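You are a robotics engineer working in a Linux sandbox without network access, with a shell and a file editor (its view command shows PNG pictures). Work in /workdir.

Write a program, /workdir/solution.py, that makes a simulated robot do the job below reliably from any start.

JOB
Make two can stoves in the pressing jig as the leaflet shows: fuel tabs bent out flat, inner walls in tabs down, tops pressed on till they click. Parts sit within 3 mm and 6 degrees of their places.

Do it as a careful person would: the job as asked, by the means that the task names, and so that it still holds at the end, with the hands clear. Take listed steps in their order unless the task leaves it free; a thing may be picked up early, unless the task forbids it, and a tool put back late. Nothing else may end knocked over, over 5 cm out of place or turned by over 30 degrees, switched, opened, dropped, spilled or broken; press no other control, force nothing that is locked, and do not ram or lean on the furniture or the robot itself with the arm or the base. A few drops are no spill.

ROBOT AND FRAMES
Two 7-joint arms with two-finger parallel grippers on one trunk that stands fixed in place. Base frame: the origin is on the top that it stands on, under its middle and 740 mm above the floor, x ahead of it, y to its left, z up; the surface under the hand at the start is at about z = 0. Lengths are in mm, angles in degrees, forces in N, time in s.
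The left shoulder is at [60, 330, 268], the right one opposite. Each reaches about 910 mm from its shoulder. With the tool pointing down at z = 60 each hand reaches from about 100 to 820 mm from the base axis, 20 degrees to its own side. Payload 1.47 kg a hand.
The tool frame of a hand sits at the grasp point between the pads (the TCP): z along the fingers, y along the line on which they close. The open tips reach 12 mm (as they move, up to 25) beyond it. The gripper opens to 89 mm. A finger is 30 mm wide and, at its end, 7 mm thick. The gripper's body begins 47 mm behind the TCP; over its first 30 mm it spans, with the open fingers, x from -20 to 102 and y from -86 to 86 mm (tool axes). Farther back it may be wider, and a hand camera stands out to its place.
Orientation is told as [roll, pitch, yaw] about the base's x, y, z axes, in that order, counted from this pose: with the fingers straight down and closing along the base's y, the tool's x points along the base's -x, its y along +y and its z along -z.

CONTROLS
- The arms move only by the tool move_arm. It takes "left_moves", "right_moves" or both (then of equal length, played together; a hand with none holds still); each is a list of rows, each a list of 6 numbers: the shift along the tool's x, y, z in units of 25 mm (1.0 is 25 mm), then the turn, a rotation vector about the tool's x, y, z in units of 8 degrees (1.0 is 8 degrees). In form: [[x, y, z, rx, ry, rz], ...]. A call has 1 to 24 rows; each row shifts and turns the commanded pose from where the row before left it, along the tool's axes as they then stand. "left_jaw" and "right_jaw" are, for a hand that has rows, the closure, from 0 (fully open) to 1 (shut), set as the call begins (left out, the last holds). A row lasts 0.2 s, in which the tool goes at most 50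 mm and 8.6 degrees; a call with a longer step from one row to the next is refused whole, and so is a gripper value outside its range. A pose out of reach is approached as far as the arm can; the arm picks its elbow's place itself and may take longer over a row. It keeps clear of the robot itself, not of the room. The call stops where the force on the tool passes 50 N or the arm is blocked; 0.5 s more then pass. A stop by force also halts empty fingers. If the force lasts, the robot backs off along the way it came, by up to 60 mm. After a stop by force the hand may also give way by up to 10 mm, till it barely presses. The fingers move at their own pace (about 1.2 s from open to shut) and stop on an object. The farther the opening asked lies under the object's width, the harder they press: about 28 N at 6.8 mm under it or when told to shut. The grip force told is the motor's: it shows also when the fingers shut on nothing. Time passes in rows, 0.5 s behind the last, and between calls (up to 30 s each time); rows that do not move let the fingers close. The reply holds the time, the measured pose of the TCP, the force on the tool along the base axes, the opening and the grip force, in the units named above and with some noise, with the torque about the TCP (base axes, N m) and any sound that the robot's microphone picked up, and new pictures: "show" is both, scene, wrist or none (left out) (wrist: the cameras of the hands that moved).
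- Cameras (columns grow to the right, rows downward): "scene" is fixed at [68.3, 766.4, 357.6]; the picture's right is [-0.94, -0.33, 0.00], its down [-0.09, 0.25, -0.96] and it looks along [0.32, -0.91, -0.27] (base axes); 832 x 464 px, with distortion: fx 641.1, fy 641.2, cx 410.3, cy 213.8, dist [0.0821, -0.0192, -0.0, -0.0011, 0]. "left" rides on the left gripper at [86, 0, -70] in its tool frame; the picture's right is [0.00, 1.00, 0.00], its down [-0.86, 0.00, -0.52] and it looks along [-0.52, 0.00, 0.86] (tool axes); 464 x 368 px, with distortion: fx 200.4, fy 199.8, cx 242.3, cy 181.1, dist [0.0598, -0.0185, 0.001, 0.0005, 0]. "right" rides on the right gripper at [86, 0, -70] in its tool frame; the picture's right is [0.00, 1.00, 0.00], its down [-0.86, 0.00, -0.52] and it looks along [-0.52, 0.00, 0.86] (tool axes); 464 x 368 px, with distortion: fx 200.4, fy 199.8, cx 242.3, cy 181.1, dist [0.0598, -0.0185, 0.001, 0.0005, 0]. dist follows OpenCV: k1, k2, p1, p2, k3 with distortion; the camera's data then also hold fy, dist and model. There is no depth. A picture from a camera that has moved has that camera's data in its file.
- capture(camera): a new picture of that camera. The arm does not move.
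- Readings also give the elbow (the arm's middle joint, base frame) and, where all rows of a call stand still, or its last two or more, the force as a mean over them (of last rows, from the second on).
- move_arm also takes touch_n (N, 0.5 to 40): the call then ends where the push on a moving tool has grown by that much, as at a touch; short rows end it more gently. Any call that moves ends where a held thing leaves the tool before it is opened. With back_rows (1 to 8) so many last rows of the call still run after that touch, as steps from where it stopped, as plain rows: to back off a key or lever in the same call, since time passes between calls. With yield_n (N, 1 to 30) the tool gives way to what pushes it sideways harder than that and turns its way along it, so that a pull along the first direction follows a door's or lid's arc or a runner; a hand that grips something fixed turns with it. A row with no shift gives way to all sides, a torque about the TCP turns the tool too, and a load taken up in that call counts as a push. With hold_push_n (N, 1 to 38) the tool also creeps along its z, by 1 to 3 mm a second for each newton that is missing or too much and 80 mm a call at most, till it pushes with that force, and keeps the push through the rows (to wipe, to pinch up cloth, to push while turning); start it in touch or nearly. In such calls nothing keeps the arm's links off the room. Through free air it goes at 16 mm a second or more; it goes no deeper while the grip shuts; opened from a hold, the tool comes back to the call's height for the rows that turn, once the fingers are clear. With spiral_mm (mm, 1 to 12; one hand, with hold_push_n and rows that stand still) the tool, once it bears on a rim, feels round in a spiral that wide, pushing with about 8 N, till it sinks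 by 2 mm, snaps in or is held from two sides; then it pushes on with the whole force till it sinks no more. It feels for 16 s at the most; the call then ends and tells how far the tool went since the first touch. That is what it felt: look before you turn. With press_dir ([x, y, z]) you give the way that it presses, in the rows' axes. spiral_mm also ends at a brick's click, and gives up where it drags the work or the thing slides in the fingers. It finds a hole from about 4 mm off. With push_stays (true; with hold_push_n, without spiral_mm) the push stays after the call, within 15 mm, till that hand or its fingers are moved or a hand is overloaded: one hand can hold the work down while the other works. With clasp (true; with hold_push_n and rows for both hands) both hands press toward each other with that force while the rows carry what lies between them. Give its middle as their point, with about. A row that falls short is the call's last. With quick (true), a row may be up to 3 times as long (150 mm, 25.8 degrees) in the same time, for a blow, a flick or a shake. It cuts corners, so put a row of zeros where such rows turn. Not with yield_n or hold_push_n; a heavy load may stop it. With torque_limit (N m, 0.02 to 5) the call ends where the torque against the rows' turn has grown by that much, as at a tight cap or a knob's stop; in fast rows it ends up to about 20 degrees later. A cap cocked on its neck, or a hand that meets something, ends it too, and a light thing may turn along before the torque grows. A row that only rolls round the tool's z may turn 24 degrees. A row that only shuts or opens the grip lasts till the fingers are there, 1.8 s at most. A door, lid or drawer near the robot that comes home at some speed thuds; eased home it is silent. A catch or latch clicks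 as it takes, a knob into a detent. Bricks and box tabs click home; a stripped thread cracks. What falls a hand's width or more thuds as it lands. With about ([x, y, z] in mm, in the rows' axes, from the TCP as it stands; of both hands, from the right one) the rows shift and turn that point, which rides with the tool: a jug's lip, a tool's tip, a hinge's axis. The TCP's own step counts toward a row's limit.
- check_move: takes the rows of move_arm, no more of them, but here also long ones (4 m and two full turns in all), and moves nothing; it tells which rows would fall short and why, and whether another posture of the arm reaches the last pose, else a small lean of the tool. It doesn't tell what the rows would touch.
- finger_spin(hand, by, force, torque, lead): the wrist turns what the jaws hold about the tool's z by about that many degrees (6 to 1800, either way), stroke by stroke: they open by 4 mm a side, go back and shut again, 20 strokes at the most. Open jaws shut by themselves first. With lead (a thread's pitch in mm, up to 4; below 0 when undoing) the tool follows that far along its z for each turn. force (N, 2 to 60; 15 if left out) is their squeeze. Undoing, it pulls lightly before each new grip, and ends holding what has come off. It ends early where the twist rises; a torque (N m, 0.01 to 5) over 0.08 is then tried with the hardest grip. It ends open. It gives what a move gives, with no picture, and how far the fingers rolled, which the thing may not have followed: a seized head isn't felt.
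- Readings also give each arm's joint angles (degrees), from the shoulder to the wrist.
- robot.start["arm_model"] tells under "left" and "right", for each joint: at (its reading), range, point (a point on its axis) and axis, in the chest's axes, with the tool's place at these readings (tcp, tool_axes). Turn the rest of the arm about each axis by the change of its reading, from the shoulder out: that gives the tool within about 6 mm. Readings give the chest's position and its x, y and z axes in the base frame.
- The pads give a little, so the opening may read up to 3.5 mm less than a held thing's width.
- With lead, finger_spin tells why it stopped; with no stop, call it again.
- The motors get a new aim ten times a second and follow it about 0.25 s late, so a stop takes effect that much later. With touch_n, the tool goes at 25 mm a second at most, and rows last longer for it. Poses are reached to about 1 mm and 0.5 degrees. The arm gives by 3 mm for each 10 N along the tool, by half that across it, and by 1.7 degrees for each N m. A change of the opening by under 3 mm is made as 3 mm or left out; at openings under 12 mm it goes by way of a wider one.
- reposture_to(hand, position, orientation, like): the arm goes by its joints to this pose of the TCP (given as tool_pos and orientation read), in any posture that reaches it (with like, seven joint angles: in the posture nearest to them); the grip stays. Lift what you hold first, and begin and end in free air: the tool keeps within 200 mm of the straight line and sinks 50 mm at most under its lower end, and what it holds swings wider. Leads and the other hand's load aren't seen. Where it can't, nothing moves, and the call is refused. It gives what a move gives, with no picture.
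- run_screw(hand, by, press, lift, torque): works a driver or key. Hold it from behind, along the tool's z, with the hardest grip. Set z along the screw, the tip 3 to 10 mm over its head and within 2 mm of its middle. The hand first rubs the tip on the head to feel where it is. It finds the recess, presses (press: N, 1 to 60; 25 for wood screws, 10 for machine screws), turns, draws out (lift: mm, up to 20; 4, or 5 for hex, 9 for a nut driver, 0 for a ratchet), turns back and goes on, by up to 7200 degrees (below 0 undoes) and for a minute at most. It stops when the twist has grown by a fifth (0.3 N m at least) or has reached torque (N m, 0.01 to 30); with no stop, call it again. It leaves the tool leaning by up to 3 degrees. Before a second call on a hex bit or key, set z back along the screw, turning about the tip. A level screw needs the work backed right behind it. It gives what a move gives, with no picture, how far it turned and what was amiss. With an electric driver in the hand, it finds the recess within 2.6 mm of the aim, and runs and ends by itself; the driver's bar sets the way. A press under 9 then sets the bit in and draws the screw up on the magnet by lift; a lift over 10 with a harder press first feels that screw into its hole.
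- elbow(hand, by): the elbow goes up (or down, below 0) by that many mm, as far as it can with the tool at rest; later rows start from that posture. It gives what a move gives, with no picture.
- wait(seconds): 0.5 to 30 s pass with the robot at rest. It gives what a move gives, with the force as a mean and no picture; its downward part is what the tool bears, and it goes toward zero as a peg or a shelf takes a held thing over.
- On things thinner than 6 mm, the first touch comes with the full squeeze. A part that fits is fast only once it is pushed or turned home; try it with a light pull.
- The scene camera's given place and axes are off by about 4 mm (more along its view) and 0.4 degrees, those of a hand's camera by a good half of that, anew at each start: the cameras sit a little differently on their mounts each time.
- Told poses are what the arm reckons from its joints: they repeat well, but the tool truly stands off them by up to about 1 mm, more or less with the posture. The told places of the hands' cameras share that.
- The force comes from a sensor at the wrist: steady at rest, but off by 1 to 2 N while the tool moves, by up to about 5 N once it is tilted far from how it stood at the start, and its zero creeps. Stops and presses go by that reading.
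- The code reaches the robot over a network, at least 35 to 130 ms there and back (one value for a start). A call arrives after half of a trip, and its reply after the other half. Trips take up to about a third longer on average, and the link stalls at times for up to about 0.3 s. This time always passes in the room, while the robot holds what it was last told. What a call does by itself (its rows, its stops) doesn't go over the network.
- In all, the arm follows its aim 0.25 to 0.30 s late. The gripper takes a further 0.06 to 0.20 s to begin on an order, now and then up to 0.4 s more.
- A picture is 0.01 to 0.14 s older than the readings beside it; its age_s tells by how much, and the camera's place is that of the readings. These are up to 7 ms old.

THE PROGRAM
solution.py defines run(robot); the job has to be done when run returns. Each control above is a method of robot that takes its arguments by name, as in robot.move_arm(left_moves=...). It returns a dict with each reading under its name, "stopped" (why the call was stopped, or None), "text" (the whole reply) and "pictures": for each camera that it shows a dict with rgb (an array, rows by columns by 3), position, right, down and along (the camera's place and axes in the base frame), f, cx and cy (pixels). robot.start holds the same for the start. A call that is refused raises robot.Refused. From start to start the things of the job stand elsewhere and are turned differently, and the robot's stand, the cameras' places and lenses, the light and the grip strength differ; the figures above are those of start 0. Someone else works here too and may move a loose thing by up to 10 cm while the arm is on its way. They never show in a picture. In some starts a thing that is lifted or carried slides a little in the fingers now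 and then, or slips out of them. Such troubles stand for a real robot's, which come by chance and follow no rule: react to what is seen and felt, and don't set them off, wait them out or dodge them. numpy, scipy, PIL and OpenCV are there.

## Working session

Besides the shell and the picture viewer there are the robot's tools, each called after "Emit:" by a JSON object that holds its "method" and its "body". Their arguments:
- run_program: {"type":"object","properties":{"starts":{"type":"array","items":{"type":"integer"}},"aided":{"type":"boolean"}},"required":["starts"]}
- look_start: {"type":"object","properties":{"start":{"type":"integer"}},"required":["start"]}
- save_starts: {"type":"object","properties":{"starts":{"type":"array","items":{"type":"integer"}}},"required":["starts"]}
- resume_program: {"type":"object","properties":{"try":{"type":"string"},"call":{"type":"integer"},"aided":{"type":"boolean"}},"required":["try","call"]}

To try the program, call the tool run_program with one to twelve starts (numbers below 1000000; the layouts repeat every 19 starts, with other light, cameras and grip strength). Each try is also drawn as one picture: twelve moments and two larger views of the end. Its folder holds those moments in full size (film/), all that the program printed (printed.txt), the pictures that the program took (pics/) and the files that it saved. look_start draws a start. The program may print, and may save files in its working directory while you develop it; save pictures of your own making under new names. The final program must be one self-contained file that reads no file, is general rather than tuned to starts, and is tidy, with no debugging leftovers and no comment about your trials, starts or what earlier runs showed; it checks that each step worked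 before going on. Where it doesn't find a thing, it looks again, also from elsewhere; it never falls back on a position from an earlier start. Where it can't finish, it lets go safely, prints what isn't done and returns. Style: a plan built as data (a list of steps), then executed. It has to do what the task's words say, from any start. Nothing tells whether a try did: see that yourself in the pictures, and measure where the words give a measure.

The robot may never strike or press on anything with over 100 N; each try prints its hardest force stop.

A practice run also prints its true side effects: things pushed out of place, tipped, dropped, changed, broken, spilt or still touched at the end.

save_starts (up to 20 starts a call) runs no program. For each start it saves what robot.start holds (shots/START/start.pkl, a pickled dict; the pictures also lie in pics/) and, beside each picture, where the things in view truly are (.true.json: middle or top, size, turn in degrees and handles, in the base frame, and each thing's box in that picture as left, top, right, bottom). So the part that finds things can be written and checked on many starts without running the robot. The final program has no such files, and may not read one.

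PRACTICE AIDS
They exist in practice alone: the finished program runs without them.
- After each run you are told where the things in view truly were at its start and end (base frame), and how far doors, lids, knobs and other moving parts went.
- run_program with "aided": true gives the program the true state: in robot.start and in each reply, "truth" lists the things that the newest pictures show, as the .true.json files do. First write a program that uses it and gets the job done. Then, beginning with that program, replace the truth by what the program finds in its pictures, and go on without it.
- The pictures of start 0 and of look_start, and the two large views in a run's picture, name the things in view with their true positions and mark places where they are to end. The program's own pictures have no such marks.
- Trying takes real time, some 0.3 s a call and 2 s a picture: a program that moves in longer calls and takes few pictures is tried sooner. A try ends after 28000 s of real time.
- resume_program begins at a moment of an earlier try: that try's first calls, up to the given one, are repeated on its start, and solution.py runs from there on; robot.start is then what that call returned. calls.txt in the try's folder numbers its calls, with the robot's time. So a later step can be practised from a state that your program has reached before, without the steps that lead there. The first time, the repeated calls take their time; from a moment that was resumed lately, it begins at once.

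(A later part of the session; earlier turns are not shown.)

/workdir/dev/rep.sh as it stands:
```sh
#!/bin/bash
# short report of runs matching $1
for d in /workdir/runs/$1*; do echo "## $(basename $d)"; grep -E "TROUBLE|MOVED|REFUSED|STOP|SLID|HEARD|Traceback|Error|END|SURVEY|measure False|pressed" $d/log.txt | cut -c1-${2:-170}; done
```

Emit:
{"method": "run_program", "body": {"starts": [2,3,6,8], "aided": true}}

```text
start 2: the program ran to its end; ended at 1964 s after 1366 calls; force stops 0; side effects: none; picture: runs/031_start2/film.png
truly, at the start (base frame, mm): green can bottom middle [440.0, -101.0, 23.0], turned -13.0 degrees; green inner wall middle [199.0, 26.0, 27.0], turned 81.0 degrees; yellow can bottom middle [444.0, 5.0, 23.0], turned -169.0 degrees; yellow inner wall middle [194.0, -329.0, 27.0], turned -177.0 degrees; green can top middle [319.0, 274.0, 18.0], turned -155.0 degrees; yellow can top middle [335.0, -455.0, 27.0], turned -90.0 degrees; stove leaflet middle [604.0, -136.0, 133.0], turned -92.0 degrees; pressing jig middle [335.0, -155.0, 24.0], turned -90.0 degrees; stove making board middle [335.0, -155.0, 15.0], turned -90.0 degrees; two dot green fuel tab middle [220.0, 20.0, 42.0], turned to 25.0 degrees (shut 0.0, open 90.0); checked dish towel middle [636.0, 302.0, 24.0], its own corners [[645.0, 170.0, 1.0], [587.0, 269.0, 1.0], [707.0, 418.0, 1.0], [688.0, 262.0, 14.0]], 19% lying open
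truly, at the end (base frame, mm): green can bottom middle [327.0, -90.0, 43.0], turned -13.0 degrees; green inner wall middle [326.0, -90.0, 48.0], turned 68.0 degrees; yellow can bottom middle [327.0, -221.0, 43.0], turned 132.0 degrees; yellow inner wall middle [327.0, -221.0, 48.0], turned -69.0 degrees; green can top middle [262.0, 310.0, 18.0], turned -156.0 degrees; yellow can top middle [335.0, -455.0, 27.0], turned -90.0 degrees; green camp t-shirt middle [596.0, -585.0, 35.0], its own corners (two of the hem, then the upper outer ends) [[677.0, -589.0, 2.0], [601.0, -608.0, 1.0], [580.0, -486.0, 1.0], [657.0, -658.0, 3.0]], the middle of its top edge [504.0, -532.0, 2.0], 17% lying open; checked dish towel middle [636.0, 302.0, 24.0], its own corners [[645.0, 170.0, 1.0], [587.0, 269.0, 1.0], [707.0, 418.0, 1.0], [688.0, 262.0, 14.0]], 19% lying open
truly, parts that move: two dot green fuel tab turns from 0 (shut) to 90 (open) degrees: 25 at the start, 25 to 87.9 on the way, 87.9 at the end; one dot green fuel tab turns from 0 (shut) to 90 (open) degrees: 25 at the start, 25 to 92.8 on the way, 92.8 at the end; three dot green fuel tab turns from 0 (shut) to 90 (open) degrees: 25 at the start, 25 to 87.6 on the way, 87.6 at the end; three dot yellow fuel tab turns from 0 (shut) to 90 (open) degrees: 25 at the start, 25 to 89.1 on the way, 89.1 at the end; two dot yellow fuel tab turns from 0 (shut) to 90 (open) degrees: 25 at the start, 25 to 87.7 on the way, 87.7 at the end; one dot yellow fuel tab turns from 0 (shut) to 90 (open) degrees: 25 at the start, 25 to 88.4 on the way, 88.4 at the end
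Trouble at 'put the green top on': no hand gets at the green top
Trouble at 'put the green top on': no hand gets at the green top
Trouble at 'put the green top on': no hand gets at the green top
Trouble at 'put the green top on': no hand gets at the green top
Trouble at 'put the green top on': no hand gets at the green top
Trouble at 'put the green top on': no hand gets at the green top
Not done: put the green top on; press the green top till it clicks; put the yellow top on; press the yellow top till it clicks

start 3: the program ran to its end; ended at 1901 s after 1336 calls; force stops 0; side effects: none; picture: runs/031_start3/film.png
truly, at the start (base frame, mm): green can bottom middle [444.0, -125.0, 23.0], turned -154.0 degrees; green inner wall middle [200.0, 156.0, 27.0], turned -91.0 degrees; yellow can bottom middle [395.0, 145.0, 23.0], turned -90.0 degrees; yellow inner wall middle [172.0, -252.0, 24.0], turned 93.0 degrees; green can top middle [325.0, 300.0, 27.0], turned 159.0 degrees; yellow can top middle [335.0, -355.0, 27.0], turned -90.0 degrees; pressing jig middle [335.0, -55.0, 24.0], turned -90.0 degrees; one dot green fuel tab middle [214.0, 173.0, 42.0], turned to 25.0 degrees (shut 0.0, open 90.0); stove making board middle [335.0, -55.0, 15.0], turned -90.0 degrees; three dot green fuel tab middle [208.0, 136.0, 42.0], turned to 25.0 degrees (shut 0.0, open 90.0); stove leaflet middle [610.0, -44.0, 133.0], turned -91.0 degrees; checked dish towel middle [636.0, 402.0, 24.0], its own corners [[645.0, 270.0, 1.0], [587.0, 369.0, 1.0], [707.0, 518.0, 1.0], [688.0, 362.0, 14.0]], 19% lying open; one dot yellow fuel tab middle [155.0, -270.0, 34.0], turned to 25.0 degrees (shut 0.0, open 90.0)
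truly, at the end (base frame, mm): green can bottom middle [319.0, 11.0, 43.0], turned -109.0 degrees; green inner wall middle [319.0, 11.0, 48.0], turned -172.0 degrees; yellow can bottom middle [320.0, -121.0, 43.0], turned -90.0 degrees; yellow inner wall middle [320.0, -120.0, 48.0], turned -144.0 degrees; green can top middle [319.0, 11.0, 57.0], turned 114.0 degrees; yellow can top middle [320.0, -121.0, 57.0], turned -60.0 degrees; green camp t-shirt middle [596.0, -485.0, 35.0], its own corners (two of the hem, then the upper outer ends) [[677.0, -489.0, 2.0], [601.0, -508.0, 1.0], [580.0, -386.0, 1.0], [657.0, -558.0, 3.0]], the middle of its top edge [504.0, -432.0, 2.0], 17% lying open; checked dish towel middle [636.0, 402.0, 24.0], its own corners [[645.0, 270.0, 1.0], [587.0, 369.0, 1.0], [707.0, 518.0, 1.0], [688.0, 362.0, 14.0]], 19% lying open
truly, parts that move: one dot green fuel tab turns from 0 (shut) to 90 (open) degrees: 25 at the start, 25 to 92.6 on the way, 92.6 at the end; three dot green fuel tab turns from 0 (shut) to 90 (open) degrees: 25 at the start, 25 to 88.1 on the way, 88.1 at the end; one dot yellow fuel tab turns from 0 (shut) to 90 (open) degrees: 25 at the start, 25 to 87.6 on the way, 87.6 at the end; two dot green fuel tab turns from 0 (shut) to 90 (open) degrees: 25 at the start, 25 to 92.7 on the way, 92.7 at the end; three dot yellow fuel tab turns from 0 (shut) to 90 (open) degrees: 25 at the start, 25 to 88.8 on the way, 88.8 at the end; two dot yellow fuel tab turns from 0 (shut) to 90 (open) degrees: 25 at the start, 25 to 92.5 on the way, 92.5 at the end

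start 6: the program ran to its end; ended at 1782 s after 1326 calls; force stops 0; side effects: none; picture: runs/031_start6/film.png
truly, at the start (base frame, mm): green can bottom middle [397.0, -114.0, 23.0], turned 148.0 degrees; green inner wall middle [124.0, 45.0, 24.0], turned 170.0 degrees; yellow can bottom middle [339.0, 62.0, 23.0], turned 103.0 degrees; yellow inner wall middle [215.0, -345.0, 27.0], turned 90.0 degrees; green can top middle [262.0, 212.0, 27.0], turned -31.0 degrees; yellow can top middle [285.0, -455.0, 27.0], turned -90.0 degrees; stove leaflet middle [552.0, -100.0, 133.0], turned -90.0 degrees; pressing jig middle [285.0, -155.0, 24.0], turned -90.0 degrees; stove making board middle [285.0, -155.0, 15.0], turned -90.0 degrees; checked dish towel middle [586.0, 302.0, 24.0], its own corners [[595.0, 170.0, 1.0], [537.0, 269.0, 1.0], [657.0, 418.0, 1.0], [638.0, 261.0, 14.0]], 19% lying open
truly, at the end (base frame, mm): green can bottom middle [275.0, -91.0, 43.0], turned 148.0 degrees; green inner wall middle [275.0, -92.0, 48.0], turned -6.0 degrees; yellow can bottom middle [274.0, -222.0, 43.0], turned 27.0 degrees; yellow inner wall middle [273.0, -222.0, 48.0], turned 83.0 degrees; green can top middle [275.0, -91.0, 57.0], turned -16.0 degrees; yellow can top middle [274.0, -222.0, 57.0], turned -45.0 degrees; green camp t-shirt middle [546.0, -585.0, 35.0], its own corners (two of the hem, then the upper outer ends) [[627.0, -589.0, 2.0], [551.0, -608.0, 1.0], [530.0, -486.0, 1.0], [607.0, -658.0, 3.0]], the middle of its top edge [454.0, -533.0, 2.0], 17% lying open; checked dish towel middle [586.0, 302.0, 24.0], its own corners [[595.0, 170.0, 1.0], [537.0, 269.0, 1.0], [657.0, 418.0, 1.0], [638.0, 261.0, 14.0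]], 19% lying open
truly, parts that move: three dot green fuel tab turns from 0 (shut) to 90 (open) degrees: 25 at the start, 25 to 92.7 on the way, 92.7 at the end; one dot yellow fuel tab turns from 0 (shut) to 90 (open) degrees: 25 at the start, 25 to 92.9 on the way, 92.9 at the end; three dot yellow fuel tab turns from 0 (shut) to 90 (open) degrees: 25 at the start, 25 to 89.1 on the way, 89.1 at the end; two dot yellow fuel tab turns from 0 (shut) to 90 (open) degrees: 25 at the start, 25 to 92.6 on the way, 92.6 at the end; one dot green fuel tab turns from 0 (shut) to 90 (open) degrees: 25 at the start, 25 to 93.1 on the way, 93.1 at the end; two dot green fuel tab turns from 0 (shut) to 90 (open) degrees: 25 at the start, 25 to 89.1 on the way, 89.1 at the end

start 8: the program ran to its end; ended at 1821 s after 1324 calls; force stops 0; side effects: none; picture: runs/031_start8/film.png
truly, at the start (base frame, mm): green can bottom middle [425.0, -152.0, 23.0], turned -113.0 degrees; green inner wall middle [265.0, 235.0, 27.0], turned 90.0 degrees; yellow can bottom middle [421.0, 255.0, 23.0], turned 176.0 degrees; yellow inner wall middle [176.0, -152.0, 25.0], turned 116.0 degrees; green can top middle [303.0, 411.0, 27.0], turned 98.0 degrees; yellow can top middle [335.0, -255.0, 27.0], turned -90.0 degrees; two dot green fuel tab middle [287.0, 232.0, 42.0], turned to 25.0 degrees (shut 0.0, open 90.0); one dot green fuel tab middle [251.0, 218.0, 42.0], turned to 25.0 degrees (shut 0.0, open 90.0); stove leaflet middle [611.0, 123.0, 133.0], turned -90.0 degrees; pressing jig middle [335.0, 45.0, 24.0], turned -90.0 degrees; stove making board middle [335.0, 45.0, 15.0], turned -90.0 degrees; checked dish towel middle [636.0, 502.0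, 24.0], its own corners [[645.0, 370.0, 1.0], [587.0, 469.0, 1.0], [707.0, 618.0, 1.0], [689.0, 461.0, 14.0]], 19% lying open
truly, at the end (base frame, mm): green can bottom middle [322.0, 111.0, 43.0], turned -52.0 degrees; green inner wall middle [323.0, 111.0, 48.0], turned 127.0 degrees; yellow can bottom middle [322.0, -21.0, 43.0], turned 146.0 degrees; yellow inner wall middle [322.0, -21.0, 48.0], turned -45.0 degrees; green can top middle [322.0, 111.0, 57.0], turned 53.0 degrees; yellow can top middle [322.0, -21.0, 57.0], turned -9.0 degrees; green camp t-shirt middle [596.0, -385.0, 35.0], its own corners (two of the hem, then the upper outer ends) [[677.0, -390.0, 2.0], [601.0, -408.0, 1.0], [580.0, -286.0, 1.0], [657.0, -458.0, 3.0]], the middle of its top edge [504.0, -333.0, 2.0], 17% lying open; checked dish towel middle [636.0, 502.0, 24.0], its own corners [[645.0, 370.0, 1.0], [587.0, 469.0, 1.0], [707.0, 618.0, 1.0], [689.0, 461.0, 14.0]], 19% lying open
truly, parts that move: two dot green fuel tab turns from 0 (shut) to 90 (open) degrees: 25 at the start, 25 to 92.5 on the way, 92.5 at the end; one dot green fuel tab turns from 0 (shut) to 90 (open) degrees: 25 at the start, 25 to 89.3 on the way, 89.3 at the end; three dot green fuel tab turns from 0 (shut) to 90 (open) degrees: 25 at the start, 25 to 88.1 on the way, 88.1 at the end; three dot yellow fuel tab turns from 0 (shut) to 90 (open) degrees: 25 at the start, 25 to 89 on the way, 89 at the end; two dot yellow fuel tab turns from 0 (shut) to 90 (open) degrees: 25 at the start, 25 to 92.6 on the way, 92.6 at the end; one dot yellow fuel tab turns from 0 (shut) to 90 (open) degrees: 25 at the start, 25 to 89.2 on the way, 89.2 at the end
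```

```bash
cd /workdir/dev
./rep.sh 031 200; awk '/put the green top on/{f=1} f' ../runs/031_start2/log.txt | grep -v nudge | cut -c1-200 | head -14
```

```text
## 031_start2
[0] SURVEY
[53] SURVEY
[91] MOVED green can top since 90 [319.0, 274.0, 18.0] [270.0, 305.0, 18.0] tilt 0
[92] MOVED green can top since 91 [270.0, 305.0, 18.0] [262.0, 310.0, 18.0] tilt 0
[180] SURVEY
[371] REFUSED reposture_to left [390.  103.5 180.4] [ -5.2  35.1   0.  139.1  87.5 115.4 -83.8] it found no way there; nothing moved
[736] REFUSED reposture_to right [400.6 -66.1 218.1] [  2.6  13.4   0.  135.   79.1  94.9  58. ] it found no way there; nothing moved
[736] REFUSED reposture_to right [408.4 -60.2 220.6] [  6.7  13.7   0.  123.9  65.7  92.2 102.8] it found no way there; nothing moved
[739] REFUSED reposture_to left [390.  103.5 180.4] [ -5.2  35.1   0.  139.1  87.5 115.4 -83.6] it found no way there; nothing moved
[741] REFUSED reposture_to left [390.  103.5 180.4] [ -5.2  35.1   0.  139.1  87.5 115.4  96.4] it found no way there; nothing moved
[742] REFUSED reposture_to left [390.  103.5 230.4] [ -5.2  24.5   0.  143.9  90.3 115.5 103. ] it found no way there; nothing moved
[1219] REFUSED reposture_to right [262.8 309.6 119.7] [ 72.4  46.8   0.   66.4  -0.   66.8 -47.6] it found no way there; nothing moved
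[1219] REFUSED reposture_to right [262.8 309.6 119.7] [ 72.4  46.8   0.   66.4  -0.   66.8 -32.6] it found no way there; nothing moved
[1219] REFUSED reposture_to right [262.8 309.6 119.7] [ 72.4  46.8   0.   66.4  -0.   66.8 -62.6] it found no way there; nothing moved
[1219] REFUSED reposture_to right [262.8 309.6 119.7] [ 72.4  46.8   0.   66.4  -0.   66.8 -77.6] it found no way there; nothing moved
[1219] REFUSED reposture_to right [262.8 309.6 119.7] [ 72.4  46.8   0.   66.4  -0.   66.8 -92.6] it found no way there; nothing moved
[1219] REFUSED reposture_to right [262.8 309.6 119.7] [  72.4   46.8    0.    66.4   -0.    66.8 -107.6] it found no way there; nothing moved
[1219] REFUSED reposture_to right [262.8 309.6 119.7] [  72.4   46.8    0.    66.4   -0.    66.8 -122.6] it found no way there; nothing moved
[1219] REFUSED reposture_to right [262.8 309.6 119.7] [  72.4   46.8    0.    66.4   -0.    66.8 -137.6] it found no way there; nothing moved
[1219] TROUBLE no hand gets at the green top
[1238] REFUSED reposture_to right [262.4 309.7 119.7] [  72.5   46.8    0.    66.4   -0.    66.8 -152.5] it found no way there; nothing moved
[1238] REFUSED reposture_to right [262.4 309.7 119.7] [ 72.4  46.8   0.   66.4  -0.   66.8 -17.5] it found no way there; nothing moved
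[1238] REFUSED reposture_to right [262.4 309.7 119.7] [72.4 46.8  0.  66.4 -0.  66.8 -2.5] it found no way there; nothing moved
[1238] REFUSED reposture_to right [262.4 309.7 119.7] [72.4 46.8  0.  66.5 -0.  66.8 12.5] it found no way there; nothing moved
[1238] REFUSED reposture_to right [262.4 309.7 119.7] [ 72.4  46.8   0.   66.4  -0.   66.8 -47.5] it found no way there; nothing moved
[1238] REFUSED reposture_to right [262.4 309.7 119.7] [ 72.4  46.8   0.   66.4  -0.   66.8 -32.5] it found no way there; nothing moved
[1238] REFUSED reposture_to right [262.4 309.7 119.7] [ 72.4  46.8   0.   66.4  -0.   66.8 -62.5] it found no way there; nothing moved
[1238] REFUSED reposture_to right [262.4 309.7 119.7] [ 72.4  46.8   0.   66.4  -0.   66.8 -77.5] it found no way there; nothing moved
[1238] TROUBLE no hand gets at the green top
[1256] REFUSED reposture_to right [262.7 309.8 119.7] [ 72.4  46.8   0.   66.4  -0.   66.8 -92.6] it found no way there; nothing moved
[1256] REFUSED reposture_to right [262.7 309.8 119.7] [  72.4   46.8    0.    66.4   -0.    66.8 -107.6] it found no way there; nothing moved
[1256] REFUSED reposture_to right [262.7 309.8 119.7] [  72.4   46.8    0.    66.4   -0.    66.8 -122.6] it found no way there; nothing moved
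[1256] REFUSED reposture_to right [262.7 309.8 119.7] [  72.4   46.8    0.    66.4   -0.    66.8 -137.6] it found no way there; nothing moved
[1256] REFUSED reposture_to right [262.7 309.8 119.7] [  72.4   46.8    0.    66.4   -0.    66.8 -152.6] it found no way there; nothing moved
[1256] REFUSED reposture_to right [262.7 309.8 119.7] [ 72.4  46.8   0.   66.4  -0.   66.8 -17.6] it found no way there; nothing moved
[1256] REFUSED reposture_to right [262.7 309.8 119.7] [72.4 46.8  0.  66.4 -0.  66.8 -2.6] it found no way there; nothing moved
[1256] REFUSED reposture_to right [262.7 309.8 119.7] [72.4 46.8  0.  66.4 -0.  66.8 12.4] it found no way there; nothing moved
[1256] TROUBLE no hand gets at the green top
[1275] REFUSED reposture_to right [262.6 309.7 119.7] [ 72.4  46.8   0.   66.4  -0.   66.8 -47.6] it found no way there; nothing moved
[1275] REFUSED reposture_to right [262.6 309.7 119.7] [ 72.4  46.8   0.   66.4  -0.   66.8 -32.6] it found no way there; nothing moved
[1275] REFUSED reposture_to right [262.6 309.7 119.7] [ 72.4  46.8   0.   66.4  -0.   66.8 -62.6] it found no way there; nothing moved
[1275] REFUSED reposture_to right [262.6 309.7 119.7] [ 72.4  46.8   0.   66.4  -0.   66.8 -77.6] it found no way there; nothing moved
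[1275] REFUSED reposture_to right [262.6 309.7 119.7] [ 72.4  46.8   0.   66.4  -0.   66.8 -92.6] it found no way there; nothing moved
[1275] REFUSED reposture_to right [262.6 309.7 119.7] [  72.4   46.8    0.    66.4   -0.    66.8 -107.6] it found no way there; nothing moved
[1275] REFUSED reposture_to right [262.6 309.7 119.7] [  72.4   46.8    0.    66.4   -0.    66.8 -122.6] it found no way there; nothing moved
[1275] REFUSED reposture_to right [262.6 309.7 119.7] [  72.4   46.8    0.    66.4   -0.    66.8 -137.6] it found no way there; nothing moved
[1275] TROUBLE no hand gets at the green top
[1293] REFUSED reposture_to right [262.6 309.7 119.7] [  72.4   46.8    0.    66.4   -0.    66.8 -152.6] it found no way there; nothing moved
[1293] REFUSED reposture_to right [262.6 309.7 119.7] [ 72.4  46.8   0.   66.4  -0.   66.8 -17.6] it found no way there; nothing moved
[1293] REFUSED reposture_to right [262.6 309.7 119.7] [72.4 46.8  0.  66.4 -0.  66.8 -2.6] it found no way there; nothing moved
[1293] REFUSED reposture_to right [262.6 309.7 119.7] [72.4 46.8  0.  66.4 -0.  66.8 12.4] it found no way there; nothing moved
[1293] REFUSED reposture_to right [262.6 309.7 119.7] [ 72.4  46.8   0.   66.4  -0.   66.8 -47.6] it found no way there; nothing moved
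[1293] REFUSED reposture_to right [262.6 309.7 119.7] [ 72.4  46.8   0.   66.4  -0.   66.8 -32.6] it found no way there; nothing moved
[1293] REFUSED reposture_to right [262.6 309.7 119.7] [ 72.4  46.8   0.   66.4  -0.   66.8 -62.6] it found no way there; nothing moved
[1293] REFUSED reposture_to right [262.6 309.7 119.7] [ 72.4  46.8   0.   66.4  -0.   66.8 -77.6] it found no way there; nothing moved
[1293] TROUBLE no hand gets at the green top
[1312] REFUSED reposture_to right [262.6 309.6 119.7] [ 72.4  46.8   0.   66.4  -0.   66.8 -92.6] it found no way there; nothing moved
[1312] REFUSED reposture_to right [262.6 309.6 119.7] [  72.4   46.8    0.    66.4   -0.    66.8 -107.6] it found no way there; nothing moved
[1312] REFUSED reposture_to right [262.6 309.6 119.7] [  72.4   46.8    0.    66.4   -0.    66.8 -122.6] it found no way there; nothing moved
[1312] REFUSED reposture_to right [262.6 309.6 119.7] [  72.4   46.8    0.    66.4   -0.    66.8 -137.6] it found no way there; nothing moved
[1312] REFUSED reposture_to right [262.6 309.6 119.7] [  72.4   46.8    0.    66.4   -0.    66.8 -152.6] it found no way there; nothing moved
[1312] REFUSED reposture_to right [262.6 309.6 119.7] [ 72.4  46.8   0.   66.5  -0.   66.8 -17.6] it found no way there; nothing moved
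[1312] REFUSED reposture_to right [262.6 309.6 119.7] [72.4 46.8  0.  66.5 -0.  66.8 -2.6] it found no way there; nothing moved
[1312] REFUSED reposture_to right [262.6 309.6 119.7] [72.4 46.8  0.  66.5 -0.  66.8 12.4] it found no way there; nothing moved
[1312] TROUBLE no hand gets at the green top
[1312] END 57.464992256 2395.746859550476
## 031_start3
[0] SURVEY
[54] SURVEY
[235] pressed 5.1
[332] REFUSED reposture_to left [408.2  60.2 220.6] [  6.8  13.6   0.  124.   65.6  92.  102.7] it found no way there; nothing moved
[1219] HEARD snap
[1225] pressed 20.0
[1316] HEARD snap
[1321] pressed 19.7
[1335] END 43.112482503 2408.541208267212
## 031_start6
[0] SURVEY
[52] SURVEY
[1214] HEARD snap
[1218] pressed 15.2
[1308] HEARD snap
[1313] pressed 17.8
[1326] END 41.999514099 2322.0186021327972
## 031_start8
[0] SURVEY
[54] SURVEY
[676] SLID [ 3.8 -0.  -2.8] 0.0deg yellow wall at [392.  251.1  54.9] tilt 179.8 | err [217.  403.1  30.9] true tilt 21 az err -49 tabs [25.0, 25.0, 25.0]
[1206] HEARD snap
[1213] pressed 22.2
[1305] HEARD snap
[1310] pressed 15.7
[1324] END 42.370615962 2319.5951838493347
[1200] ===== put the green top on 1739.9
[1217]   refit 3 found 0.90 green top at [262.8 309.6  17.8] tilt 0.6 | err [ 0.8 -0.4 -0.2] true tilt 0
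[1217] measure True green top at [262.8 309.6  17.9] tilt 0.0 | err [ 0.8 -0.4 -0.1] true tilt 0
[1219] REFUSED reposture_to right [262.8 309.6 119.7] [ 72.4  46.8   0.   66.4  -0.   66.8 -47.6] it found no way there; nothing moved
[1219] REFUSED reposture_to right [262.8 309.6 119.7] [ 72.4  46.8   0.   66.4  -0.   66.8 -32.6] it found no way there; nothing moved
[1219] REFUSED reposture_to right [262.8 309.6 119.7] [ 72.4  46.8   0.   66.4  -0.   66.8 -62.6] it found no way there; nothing moved
[1219] REFUSED reposture_to right [262.8 309.6 119.7] [ 72.4  46.8   0.   66.4  -0.   66.8 -77.6] it found no way there; nothing moved
[1219] REFUSED reposture_to right [262.8 309.6 119.7] [ 72.4  46.8   0.   66.4  -0.   66.8 -92.6] it found no way there; nothing moved
[1219] REFUSED reposture_to right [262.8 309.6 119.7] [  72.4   46.8    0.    66.4   -0.    66.8 -107.6] it found no way there; nothing moved
[1219] REFUSED reposture_to right [262.8 309.6 119.7] [  72.4   46.8    0.    66.4   -0.    66.8 -122.6] it found no way there; nothing moved
[1219] REFUSED reposture_to right [262.8 309.6 119.7] [  72.4   46.8    0.    66.4   -0.    66.8 -137.6] it found no way there; nothing moved
[1219] TROUBLE no hand gets at the green top
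[1219] ===== put the green top on 1775.9
[1233]   refit 3 found 0.88 green top at [262.5 309.7  17.6] tilt 0.3 | err [ 0.5 -0.3 -0.4] true tilt 0
```

```bash
cd /workdir/dev && wc -l src/*.py && cat src/a_base.py src/b_arm.py
```

```text
  159 src/a_base.py
  306 src/b_arm.py
  197 src/c_sight.py
  210 src/d_parts.py
  175 src/e_cell.py
  362 src/f_moves.py
  163 src/g_steps.py
 1572 total
"""Makes two can stoves in the pressing jig.

The hand cameras find the jig and the parts by fitting their outlines. Each inner wall is turned
over by passing it from hand to hand, and its tabs are bent on an edge of the jig.
Lengths are in mm, angles in degrees and forces in N.
"""
from contextlib import suppress
from copy import copy
from dataclasses import dataclass, replace
from functools import cached_property

import cv2
import numpy as np
from scipy.spatial.transform import Rotation

EX, EY, UP = np.eye(3)
COLOURS = ("green", "yellow")

# The board and what is fixed on it, about the middle of the jig, x away from the robot.
BOARD_Z, BOARD_HALF = 9.0, (150.0, 370.0)
JIG_Z, JIG_HALF = 39.0, (55.0, 125.0)
WELL_Z, WELL_Y, WELL_RADIUS = 29.0, 65.0, 30.3
LABEL_X, LABEL_HALF = -44.0, (7.0, 22.0)
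POST_Z, POST_X, POST_Y, POST_RADIUS = 29.0, -70.0, 190.0, 18.0
RAIL_Z, RAIL_X = 29.0, 142.0
LEAFLET_X, LEAFLET_Z, LEAFLET_SLOPE = 165.0, 270.0, 0.72

# Furniture stands at both ends of the table: how far sideways the hands go, park and look for parts.
TABLE_HALF, PARKING_Y, SEARCH_Y = 600.0, 500.0, 520.0

# The robot's own posts, as (x, y, radius, height).
COLUMNS = ((60.0, 330.0, 68.0, 340.0), (60.0, -330.0, 68.0, 340.0), (0.0, 0.0, 45.0, 900.0))
FOREARM_ROOM = 120.0

# A hand camera's place, and its right, down and viewing directions as columns, in the tool's axes.
CAMERA_IN_TOOL = np.array([86.0, 0.0, -70.0])
CAMERA_AXES = np.array([[0.0, -0.856, -0.517], [1.0, 0.0, 0.0], [0.0, -0.517, 0.856]])
FULL_OPENING, SQUEEZE = 89.0, 15.0
CRUISE_Z, CLUTTER_Z = 100.0, 60.0

APPROACH = 50.0
ATTEMPTS = 6

# In a stove: the heights of the parts' middles, and those below which the parts are hidden.
SEAT_Z = {"bottom": 42.5, "wall": 48.0, "top": 57.0}
HIDDEN_Z = {"bottom": 42.0, "wall": 58.0, "top": 60.0}
DOME_HEIGHT, LID_DEPTH = 9.3, 4.4

# How deep the fingers hold a wall to bend a tab, and how far it leans away from the jig meanwhile.
BENDING_DEPTH, OPENING_LEAN, FLATTENING_LEAN = 25.0, 28.0, -3.0

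SURVEY_PLACES = (((280, 380), (400, 270), (260, 150), (400, 20)), ((380, 380), (290, 270), (400, 150), (280, 20)))
LEAST_MATCH, LEAST_OUTLINE = 100.0, 0.42
MAP_CELL = 4
TINTS = {"green": np.array([-0.45, 0.25]), "yellow": np.array([0.12, 0.7]),
         "metal": np.array([-0.22, -0.2]), "orange": np.array([0.14, 0.16])}


class Trouble(Exception):
    """A step did not work out."""


class NoWay(Trouble):
    """An arm cannot get to a pose."""


def unit(v):
    return v / np.maximum(np.linalg.norm(v, axis=-1, keepdims=True), 1e-9)


def ramp(x, low, high):
    return np.clip((x - low) / (high - low), 0, 1)


def heading(degrees):
    a = np.radians(degrees)
    return np.stack([np.cos(a), np.sin(a), np.zeros_like(a)], -1)


def bearing(v):
    return float(np.degrees(np.arctan2(v[1], v[0])))


def angle_between(a, b):
    return float(np.degrees(np.arccos(np.clip(unit(a) @ unit(b), -1, 1))))


def level(p, z=0.0):
    return np.array([p[0], p[1], z], float)


def turn(axis, degrees):
    return Rotation.from_rotvec(unit(np.asarray(axis, float)) * np.radians(degrees)[..., None]).as_matrix()


def swing(a, b):
    """The smallest turn that takes the direction a to the direction b."""
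    return turn(np.cross(a, b) + 1e-9 * np.roll(a, 1), angle_between(a, b))


def frame(z, x):
    """Axes with the given z, and x as near to the given one as can be."""
    z = unit(np.asarray(z, float))
    x = unit(x - z * np.sum(x * z, -1, keepdims=True))
    return np.stack([x, np.cross(z, x), z], -1)


def grid(*ranges):
    """All combinations of the given values, as one flat array for each."""
    return [values.ravel() for values in np.meshgrid(*ranges, indexing="ij")]


def tool_axes(yaw, pitch=0.0, roll=0.0):
    angles = np.stack(np.broadcast_arrays(roll, pitch, yaw), -1)
    return Rotation.from_euler("xyz", angles, degrees=True).as_matrix() * [-1, 1, -1]


def tool_angles(axes):
    return Rotation.from_matrix(axes * [-1, 1, -1]).as_euler("xyz", degrees=True)


def reach_of_tips(opening):
    """How far the finger tips stand out beyond the TCP."""
    return float(np.interp(opening, [0, 15, 30, 43, 57, 70, 89], [24.5, 25.1, 24.9, 23.7, 21.6, 18.9, 12.1]))


def hand_points(opening):
    """Points on the outside of the fingers, the gripper and its camera, in the tool's axes."""
    tip, half = reach_of_tips(opening), opening / 2
    points = [(x, side * (half + out), tip - back)
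              for back in (0, 7, 14, 22, 30, 38) for out in (0, 8 + 0.22 * back)
              for x in (-15, -7.5, 0, 7.5, 15) for side in (-1, 1)]
    points += [(x, side * y, z) for y, z in ((half + 30, tip - 50), (half + 42, -47), (86, -77))
               for x in (-20, 20) for side in (-1, 1)]
    points += [(x, y, z) for x in (-42, 42) for y in (-42, 42) for z in (-77, -150, -260)]
    points += [(x, y, z) for x in (70, 106) for y in (-22, 22) for z in (-50, -95)]
    return np.array(points, float)


def finger_pieces(opening):
    """Convex pieces that hold the fingers and their links, in the tool's axes."""
    tip, half = reach_of_tips(opening), opening / 2
    pad = [(x, half + out, tip - back) for x in (-16, 16) for out, back in ((-1, -1), (8, -1), (-1, 44), (17, 44))]
    link = [(x, y, z) for x in (-18, 18) for y, z in ((half, tip - 40), (half + 30, tip - 42), (half + 48, -40), (5, -47))]
    return [np.array(piece) * [1, side, 1] for piece in (pad, link) for side in (-1, 1)]


def box_distance(p, low, high):
    d = np.maximum(np.asarray(low) - p, p - np.asarray(high))
    return np.linalg.norm(np.maximum(d, 0), axis=-1) + np.minimum(d.max(-1), 0)


def cylinder_distance(p, foot, axis, radius, height):
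    along = (p - foot) @ axis
    side = np.linalg.norm(p - foot - along[..., None] * axis, axis=-1) - radius
    end = np.maximum(-along, along - height)
    return np.hypot(np.maximum(side, 0), np.maximum(end, 0)) + np.minimum(np.maximum(side, end), 0)


def give_way(force):
    """The level shift that takes a sideways force off the tool."""
    return unit(level(force)) * np.clip((np.linalg.norm(force[:2]) - 0.5) * 0.4, 0, 1.2)


class Chain:
    """An arm's kinematics, for many postures at once."""

    def __init__(self, model, chest, side):
        self.side, self.chest = side, np.array(chest, float)
        self.at, self.range = np.array(model["at"]), np.array(model["range"])
        self.points, self.axes = np.array(model["point"]), unit(np.array(model["axis"]))
        self.tcp, self.tool = np.array(model["tcp"]), np.array(model["tool_axes"]).T

    def forward(self, q):
        R, t = np.tile(np.eye(3), (len(q), 1, 1)), np.tile(self.chest, (len(q), 1))
        axes, points = [], []
        for i, (axis, point) in enumerate(zip(self.axes, self.points)):
            axes.append(R @ axis)
            points.append(R @ point + t)
            R = R @ Rotation.from_rotvec(np.radians(q[:, i] - self.at[i])[:, None] * axis).as_matrix()
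            t = points[-1] - R @ point
        return R @ self.tcp + t, R @ self.tool, np.stack(axes, 1), np.stack(points, 1)

    def solve(self, p, R):
        """Elbow-up postures for tool poses, and how many degrees each keeps from the joints' ends."""
        p, R = np.reshape(p, (-1, 3)), np.reshape(R, (-1, 3, 3))
        wrist = p - 150 * R[:, :, 2] - self.points[0]
        q = np.tile([0.0, 0, 0, 120, 0, 70, 0], (len(p), 1))
        q[:, 0] = -self.side * np.degrees(np.arctan2(wrist[:, 1], wrist[:, 0]))
        for i in range(36):
            P, Q, axes, points = self.forward(q)
            if i in (0, 4):
                twist = np.swapaxes(Q, 1, 2) @ R
                spin = np.degrees(np.arctan2(twist[:, 1, 0] - twist[:, 0, 1], twist[:, 0, 0] + twist[:, 1, 1]))
                q[:, 6] += spin * np.sign(self.axes[6] @ self.tool[:, 2])
                continue
            error = np.hstack([(p - P) / 300, Rotation.from_matrix(R @ np.swapaxes(Q, 1, 2)).as_rotvec()])
            J = np.concatenate([np.cross(axes, P[:, None] - points) / 300, axes], 2)
            J[:, 2] = 0
            step = (J @ np.linalg.solve(np.swapaxes(J, 1, 2) @ J + 1e-4 * np.eye(6), error[..., None]))[..., 0]
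            q += np.degrees(step * np.minimum(1, 0.4 / (np.abs(step).max(1, keepdims=True) + 1e-9)))
        q = (q + 180) % 360 - 180
        margin = np.minimum(q - self.range[:, 0], self.range[:, 1] - q).min(1)
        forearm = points[:, 3, None, :2] + np.linspace(0, 1, 8)[:, None] * (points[:, 5] - points[:, 3])[:, None, :2]
        margin = np.minimum(margin, (np.linalg.norm(forearm, axis=-1).min(1) - FOREARM_ROOM) / 2)
        return q, np.where(np.linalg.norm(error, axis=1) < 0.01, margin, -180.0)


@dataclass
class Viewpoints:
    p: np.ndarray
    R: np.ndarray
    q: np.ndarray
    toward: np.ndarray
    worth: np.ndarray


class Arm:
    """One arm with its gripper and camera. It keeps track of the pose it was last told."""

    def __init__(self, cell, name):
        self.cell, self.name, self.side = cell, name, 1 if name == "left" else -1
        start = cell.robot.start
        self.chain = Chain(start["arm_model"][name], start["chest position"], self.side)
        self.aim = self.pose()
        self.mount_error = np.zeros(6)
        self.wood_tint = np.zeros(2)
        self.force_zero = np.zeros(3)
        self.held = None

    def reading(self, key):
        return np.array(self.cell.readings[f"{self.name}_{key}"], float)

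    def pose(self):
        roll, pitch, yaw = self.reading("orientation")
        return self.reading("tool_pos"), tool_axes(yaw, pitch, roll)

    def opening(self):
        return float(self.reading("width"))

    def rows_to(self, p, R, step):
        p0, R0 = self.aim
        twist = Rotation.from_matrix(R0.T @ R).as_rotvec()
        n = int(np.ceil(max(np.linalg.norm(p - p0) / step, np.degrees(np.linalg.norm(twist)) / 7, 1)))
        rows = []
        for i in range(n):
            now = R0 @ Rotation.from_rotvec(twist * i / n).as_matrix()
            rows.append(np.r_[now.T @ (p - p0) / 25, np.degrees(twist) / 8] / n)
        return [row.tolist() for row in rows]

    def move(self, p, R=None, step=35.0, rest=0, touch=None):
        """Goes in a straight line, by step mm a row. Tells whether it got there unstopped."""
        R = self.aim[1] if R is None else R
        rows = self.rows_to(p, R, step) + [[0.0] * 6] * rest
        options = {"touch_n": touch} if touch else {}
        self.aim = np.array(p, float), R
        while rows:
            count = 24 if len(rows) >= 24 + rest else max(len(rows) - rest, 0) if len(rows) > 24 else 24
            reply = self.cell.call("move_arm", **{f"{self.name}_moves": rows[:count]}, **options)
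            rows = rows[count:]
            if reply["stopped"]:
                self.aim = self.pose()
                return False
        at, axes = self.pose()
        give = 3 + np.linalg.norm(self.force()) / 1.5
        if np.linalg.norm(at - p) > give or np.degrees(Rotation.from_matrix(axes.T @ R).magnitude()) > 3:
            self.aim = at, axes
            return False
        return True

    def settle(self, p, R=None, touch=None):
        """Goes to a pose in free air and takes out what error is left."""
        R = self.aim[1] if R is None else R
        if not self.move(p, R, 15.0, 2, touch) and touch:
            return False
        for _ in range(2):
            if np.linalg.norm(self.pose()[0] - p) > 0.45:
                self.aim = self.pose()[0], self.aim[1]
                self.move(p, R, 15.0, 2)
        return np.linalg.norm(self.pose()[0] - p) < 2

    def force(self):
        key = "mean force" if f"{self.name}_mean force" in self.cell.readings else "contact_force"
        return self.reading(key) - self.force_zero

    def tare(self):
        if f"{self.name}_mean force" not in self.cell.readings:
            self.move(self.aim[0], rest=2)
        self.force_zero = self.force_zero + self.force()

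    def nudge(self, shift):
        """A small step. Gives the place reached and the force on the tool there."""
        self.move(self.aim[0] + shift, step=2.0, rest=2)
        return self.pose()[0], self.force()

    def set_jaws(self, opening):
        closure = float(np.clip(1 - opening / FULL_OPENING, 0, 1))
        self.cell.call("move_arm", **{f"{self.name}_moves": [[0.0] * 6], f"{self.name}_jaw": closure})
        return self.opening()

    def joint_way(self, q):
        """How far the joints have to turn to these postures."""
        return np.abs(q - self.reading("joint angles")).max(-1)

    def outline(self, opening):
        """Points on the hand and on what it holds, in the tool's axes."""
        points = hand_points(opening)
        if self.held is None:
            return points
        middle, axes = self.held.in_tool
        return np.vstack([points, middle + self.held.shape.rings(12).reshape(-1, 3) @ axes.T])

    def pose_for(self, middle, axes):
        """The tool pose that gives the held part this pose."""
        R = axes @ self.held.in_tool[1].T
        return middle - R @ self.held.in_tool[0], R

    def take_hold(self, part):
        opening = self.set_jaws(part.shape.width - SQUEEZE)
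        if abs(opening - part.shape.width) > 3.5:
            self.set_jaws(part.shape.width + 14)
            raise Trouble(f"the fingers shut to {opening:.0f} mm, not on the {part}")
        for other in self.cell.parts.values():
            other.fresh = False
        self.held = part
        self.note_hold(part.middle, part.axes)

    def note_hold(self, middle, axes):
        """Notes how the part sits in the fingers, which centre it and square it up."""
        p, R = self.pose()
        axes = R.T @ axes
        self.held.in_tool = (middle - p) @ R * [1, 0, 1], swing(axes[:, 2], axes[:, 2] * [1, 0, 1]) @ axes
        self.follow_hold()

    def let_go(self, gap=14.0):
        part, self.held = self.held, None
        self.set_jaws(part.shape.width + gap)

    def follow_hold(self):
        """Moves the held part along with the tool, and notices when it is gone."""
        part, (p, R) = self.held, self.pose()
        part.middle, part.axes = p + R @ part.in_tool[0], R @ part.in_tool[1]
        if self.opening() < part.shape.width - 6:
            self.held, self.aim, part.lost = None, (p, R), True
            raise Trouble(f"the {part} slipped out of the fingers")

    def feel_down(self, lowest, force, step=0.8):
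        """Lowers the tool to a height, giving way sideways. Tells whether this force stopped it earlier."""
        for _ in range(int((self.pose()[0][2] - lowest + force) / step) + 8):
            felt = self.force()
            if felt[2] >= force or self.pose()[0][2] <= lowest:
                break
            self.nudge(give_way(felt) - step * UP)
        return self.force()[2] >= force

    def raised(self, p, R, z=CRUISE_Z):
        """The places over these poses at which the hand keeps above a height."""
        lowest = p[..., 2] + (R[..., 2, :] @ self.outline(self.opening()).T).min(-1)
        return p + np.maximum(z - lowest, 0)[..., None] * UP

    def ease(self, *poses):
        """How well the arm takes these lists of poses one after the other, and the first postures."""
        solved = [self.chain.solve(p, R) for p, R in poses]
        margin = np.min([m for _, m in solved], 0)
        for (a, _), (b, _) in zip(solved, solved[1:]):
            margin[np.abs(a - b).max(1) > 100] = -180
        return margin, solved[0][0]

    def travel(self, p, R, depth=0):
        """Goes by the joints to a pose in free air, by way of higher poses where that is safer."""
        q, margin = self.chain.solve(p, R)
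        if margin[0] < 0:
            raise NoWay(f"the {self.name} arm cannot reach a pose")
        share = np.linspace(0, 1, 21)[:, None]
        way, axes = self.chain.forward(self.reading("joint angles") * (1 - share) + q * share)[:2]
        outline = self.outline(self.opening())
        room = self.cell.room(self, way, axes, outline)
        if depth < 2 and room[2:-2].min() < min(25, room[0] - 4, room[-1] - 4):
            middle = (way[0] + p) / 2
            vias = np.array([middle + [out, 0, up] for up in (40, 90, 150) for out in (0, 50, 110)])
            via_axes = np.tile(axes[10], (len(vias), 1, 1))
            worth = np.minimum(self.cell.room(self, vias, via_axes, outline), 70)
            worth[self.chain.solve(vias, via_axes)[1] < 3] = -np.inf
            if worth.max() > room[2:-2].min():
                self.travel(vias[np.argmax(worth)], axes[10], depth + 1)
                return self.travel(p, R, depth + 1)
        reply = self.cell.call("reposture_to", hand=self.name, position=np.asarray(p, float).tolist(),
                               orientation=tool_angles(R).tolist(), like=q[0].tolist())
        self.aim = np.array(p, float), R
        if reply["stopped"] or np.linalg.norm(self.pose()[0] - p) > 5:
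            self.aim = self.pose()
            raise Trouble(f"the {self.name} arm was stopped on its way")

    def rise(self):
        above = self.raised(*self.aim)
        if above[2] > self.aim[0][2] + 3:
            self.move(above)

    def go(self, p, R):
        """Goes up, across and down to a pose in free air, feeling its way where loose things may stand."""
        self.cell.make_way(self)
        self.rise()
        self.travel(self.raised(p, R), R)
        safe = self.raised(p, R, CLUTTER_Z)
        if safe[2] > p[2] + 15:
            self.move(safe, R)
        if not self.move(p, R, rest=2, touch=8 if safe[2] > p[2] else None):
            raise NoWay(f"the {self.name} arm fell short of a pose")

    def parking(self):
        jig = self.cell.jig
        return np.array([320, jig.middle[1] + self.side * PARKING_Y if jig else self.side * 400, 330])

    def parked(self):
        return bool(np.linalg.norm(self.aim[0] - self.parking()) < 20)

    def park(self):
        if not self.parked():
            self.rise()
            self.travel(self.parking(), tool_axes(self.side * 90))

    def viewpoints(self, target, distance, asides=(-0.75, -0.4, 0, 0.4, 0.75)):
        """Tool poses that show a point aslant, and out of the hand's own shadow."""
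        yaw, pitch, aside, far = grid(np.arange(0, 360, 20), (5, 20, 40), asides, (distance, distance + 35))
        R = tool_axes(yaw, pitch)
        ray = unit(np.stack([aside, np.full_like(aside, -0.25), np.ones_like(aside)], -1)) @ CAMERA_AXES.T
        toward = -(R @ ray[..., None])[..., 0]
        p = target + far[:, None] * toward - R @ CAMERA_IN_TOOL
        margin, q = self.ease((self.raised(p, R), R), (p, R))
        sight = target + np.linspace(50, distance, 5)[:, None] * toward[:, None]
        usable = (margin > 6) & (self.cell.room(self, p, R, self.outline(FULL_OPENING)) > 14)
        usable &= self.cell.distance(sight, self).min(1) > 5
        light = np.linalg.norm((p - 100 * R[:, :, 2] - target)[:, :2], axis=1)
        slant = np.degrees(np.arccos(toward[:, 2]))
        worth = np.minimum(light, 140) / 4 - np.abs(slant - 36) - (far - distance) / 4 + np.minimum(margin, 25) / 5
        return Viewpoints(p[usable], R[usable], q[usable], toward[usable], worth[usable])

    def look_at(self, target, count=3, distance=135, all_round=False):
        """Takes pictures of a point from well different sides; all round, with the hand turned too."""
        self.cell.make_way(self)
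        if self.opening() < FULL_OPENING - 5:
            self.rise()
            self.set_jaws(FULL_OPENING)
        options = self.viewpoints(target, distance, (0,)) if all_round else self.viewpoints(target, distance)
        apart, views = np.full(len(options.p), 55.0), []
        for _ in range(count + 5):
            if len(views) == count or not np.isfinite(options.worth).any():
                break
            best = int(np.argmax(options.worth + apart - self.joint_way(options.q) / (200 if all_round else 25)))
            try:
                self.go(options.p[best], options.R[best])
            except NoWay:
                options.worth[np.abs(options.q - options.q[best]).max(1) < 25] = -np.inf
                continue
            views.append(self.picture())
            sides = options.R[:, :, 1] if all_round else options.toward
            angles = np.degrees(np.arccos(np.clip(sides @ sides[best], -1, 1)))
            apart = np.minimum(apart, angles * (0.6 if all_round else 1))
        return views

    def picture(self):
        reply = self.cell.call("capture", camera=self.name)
        return View(reply["pictures"][self.name], self, self.pose(), self.opening())
```

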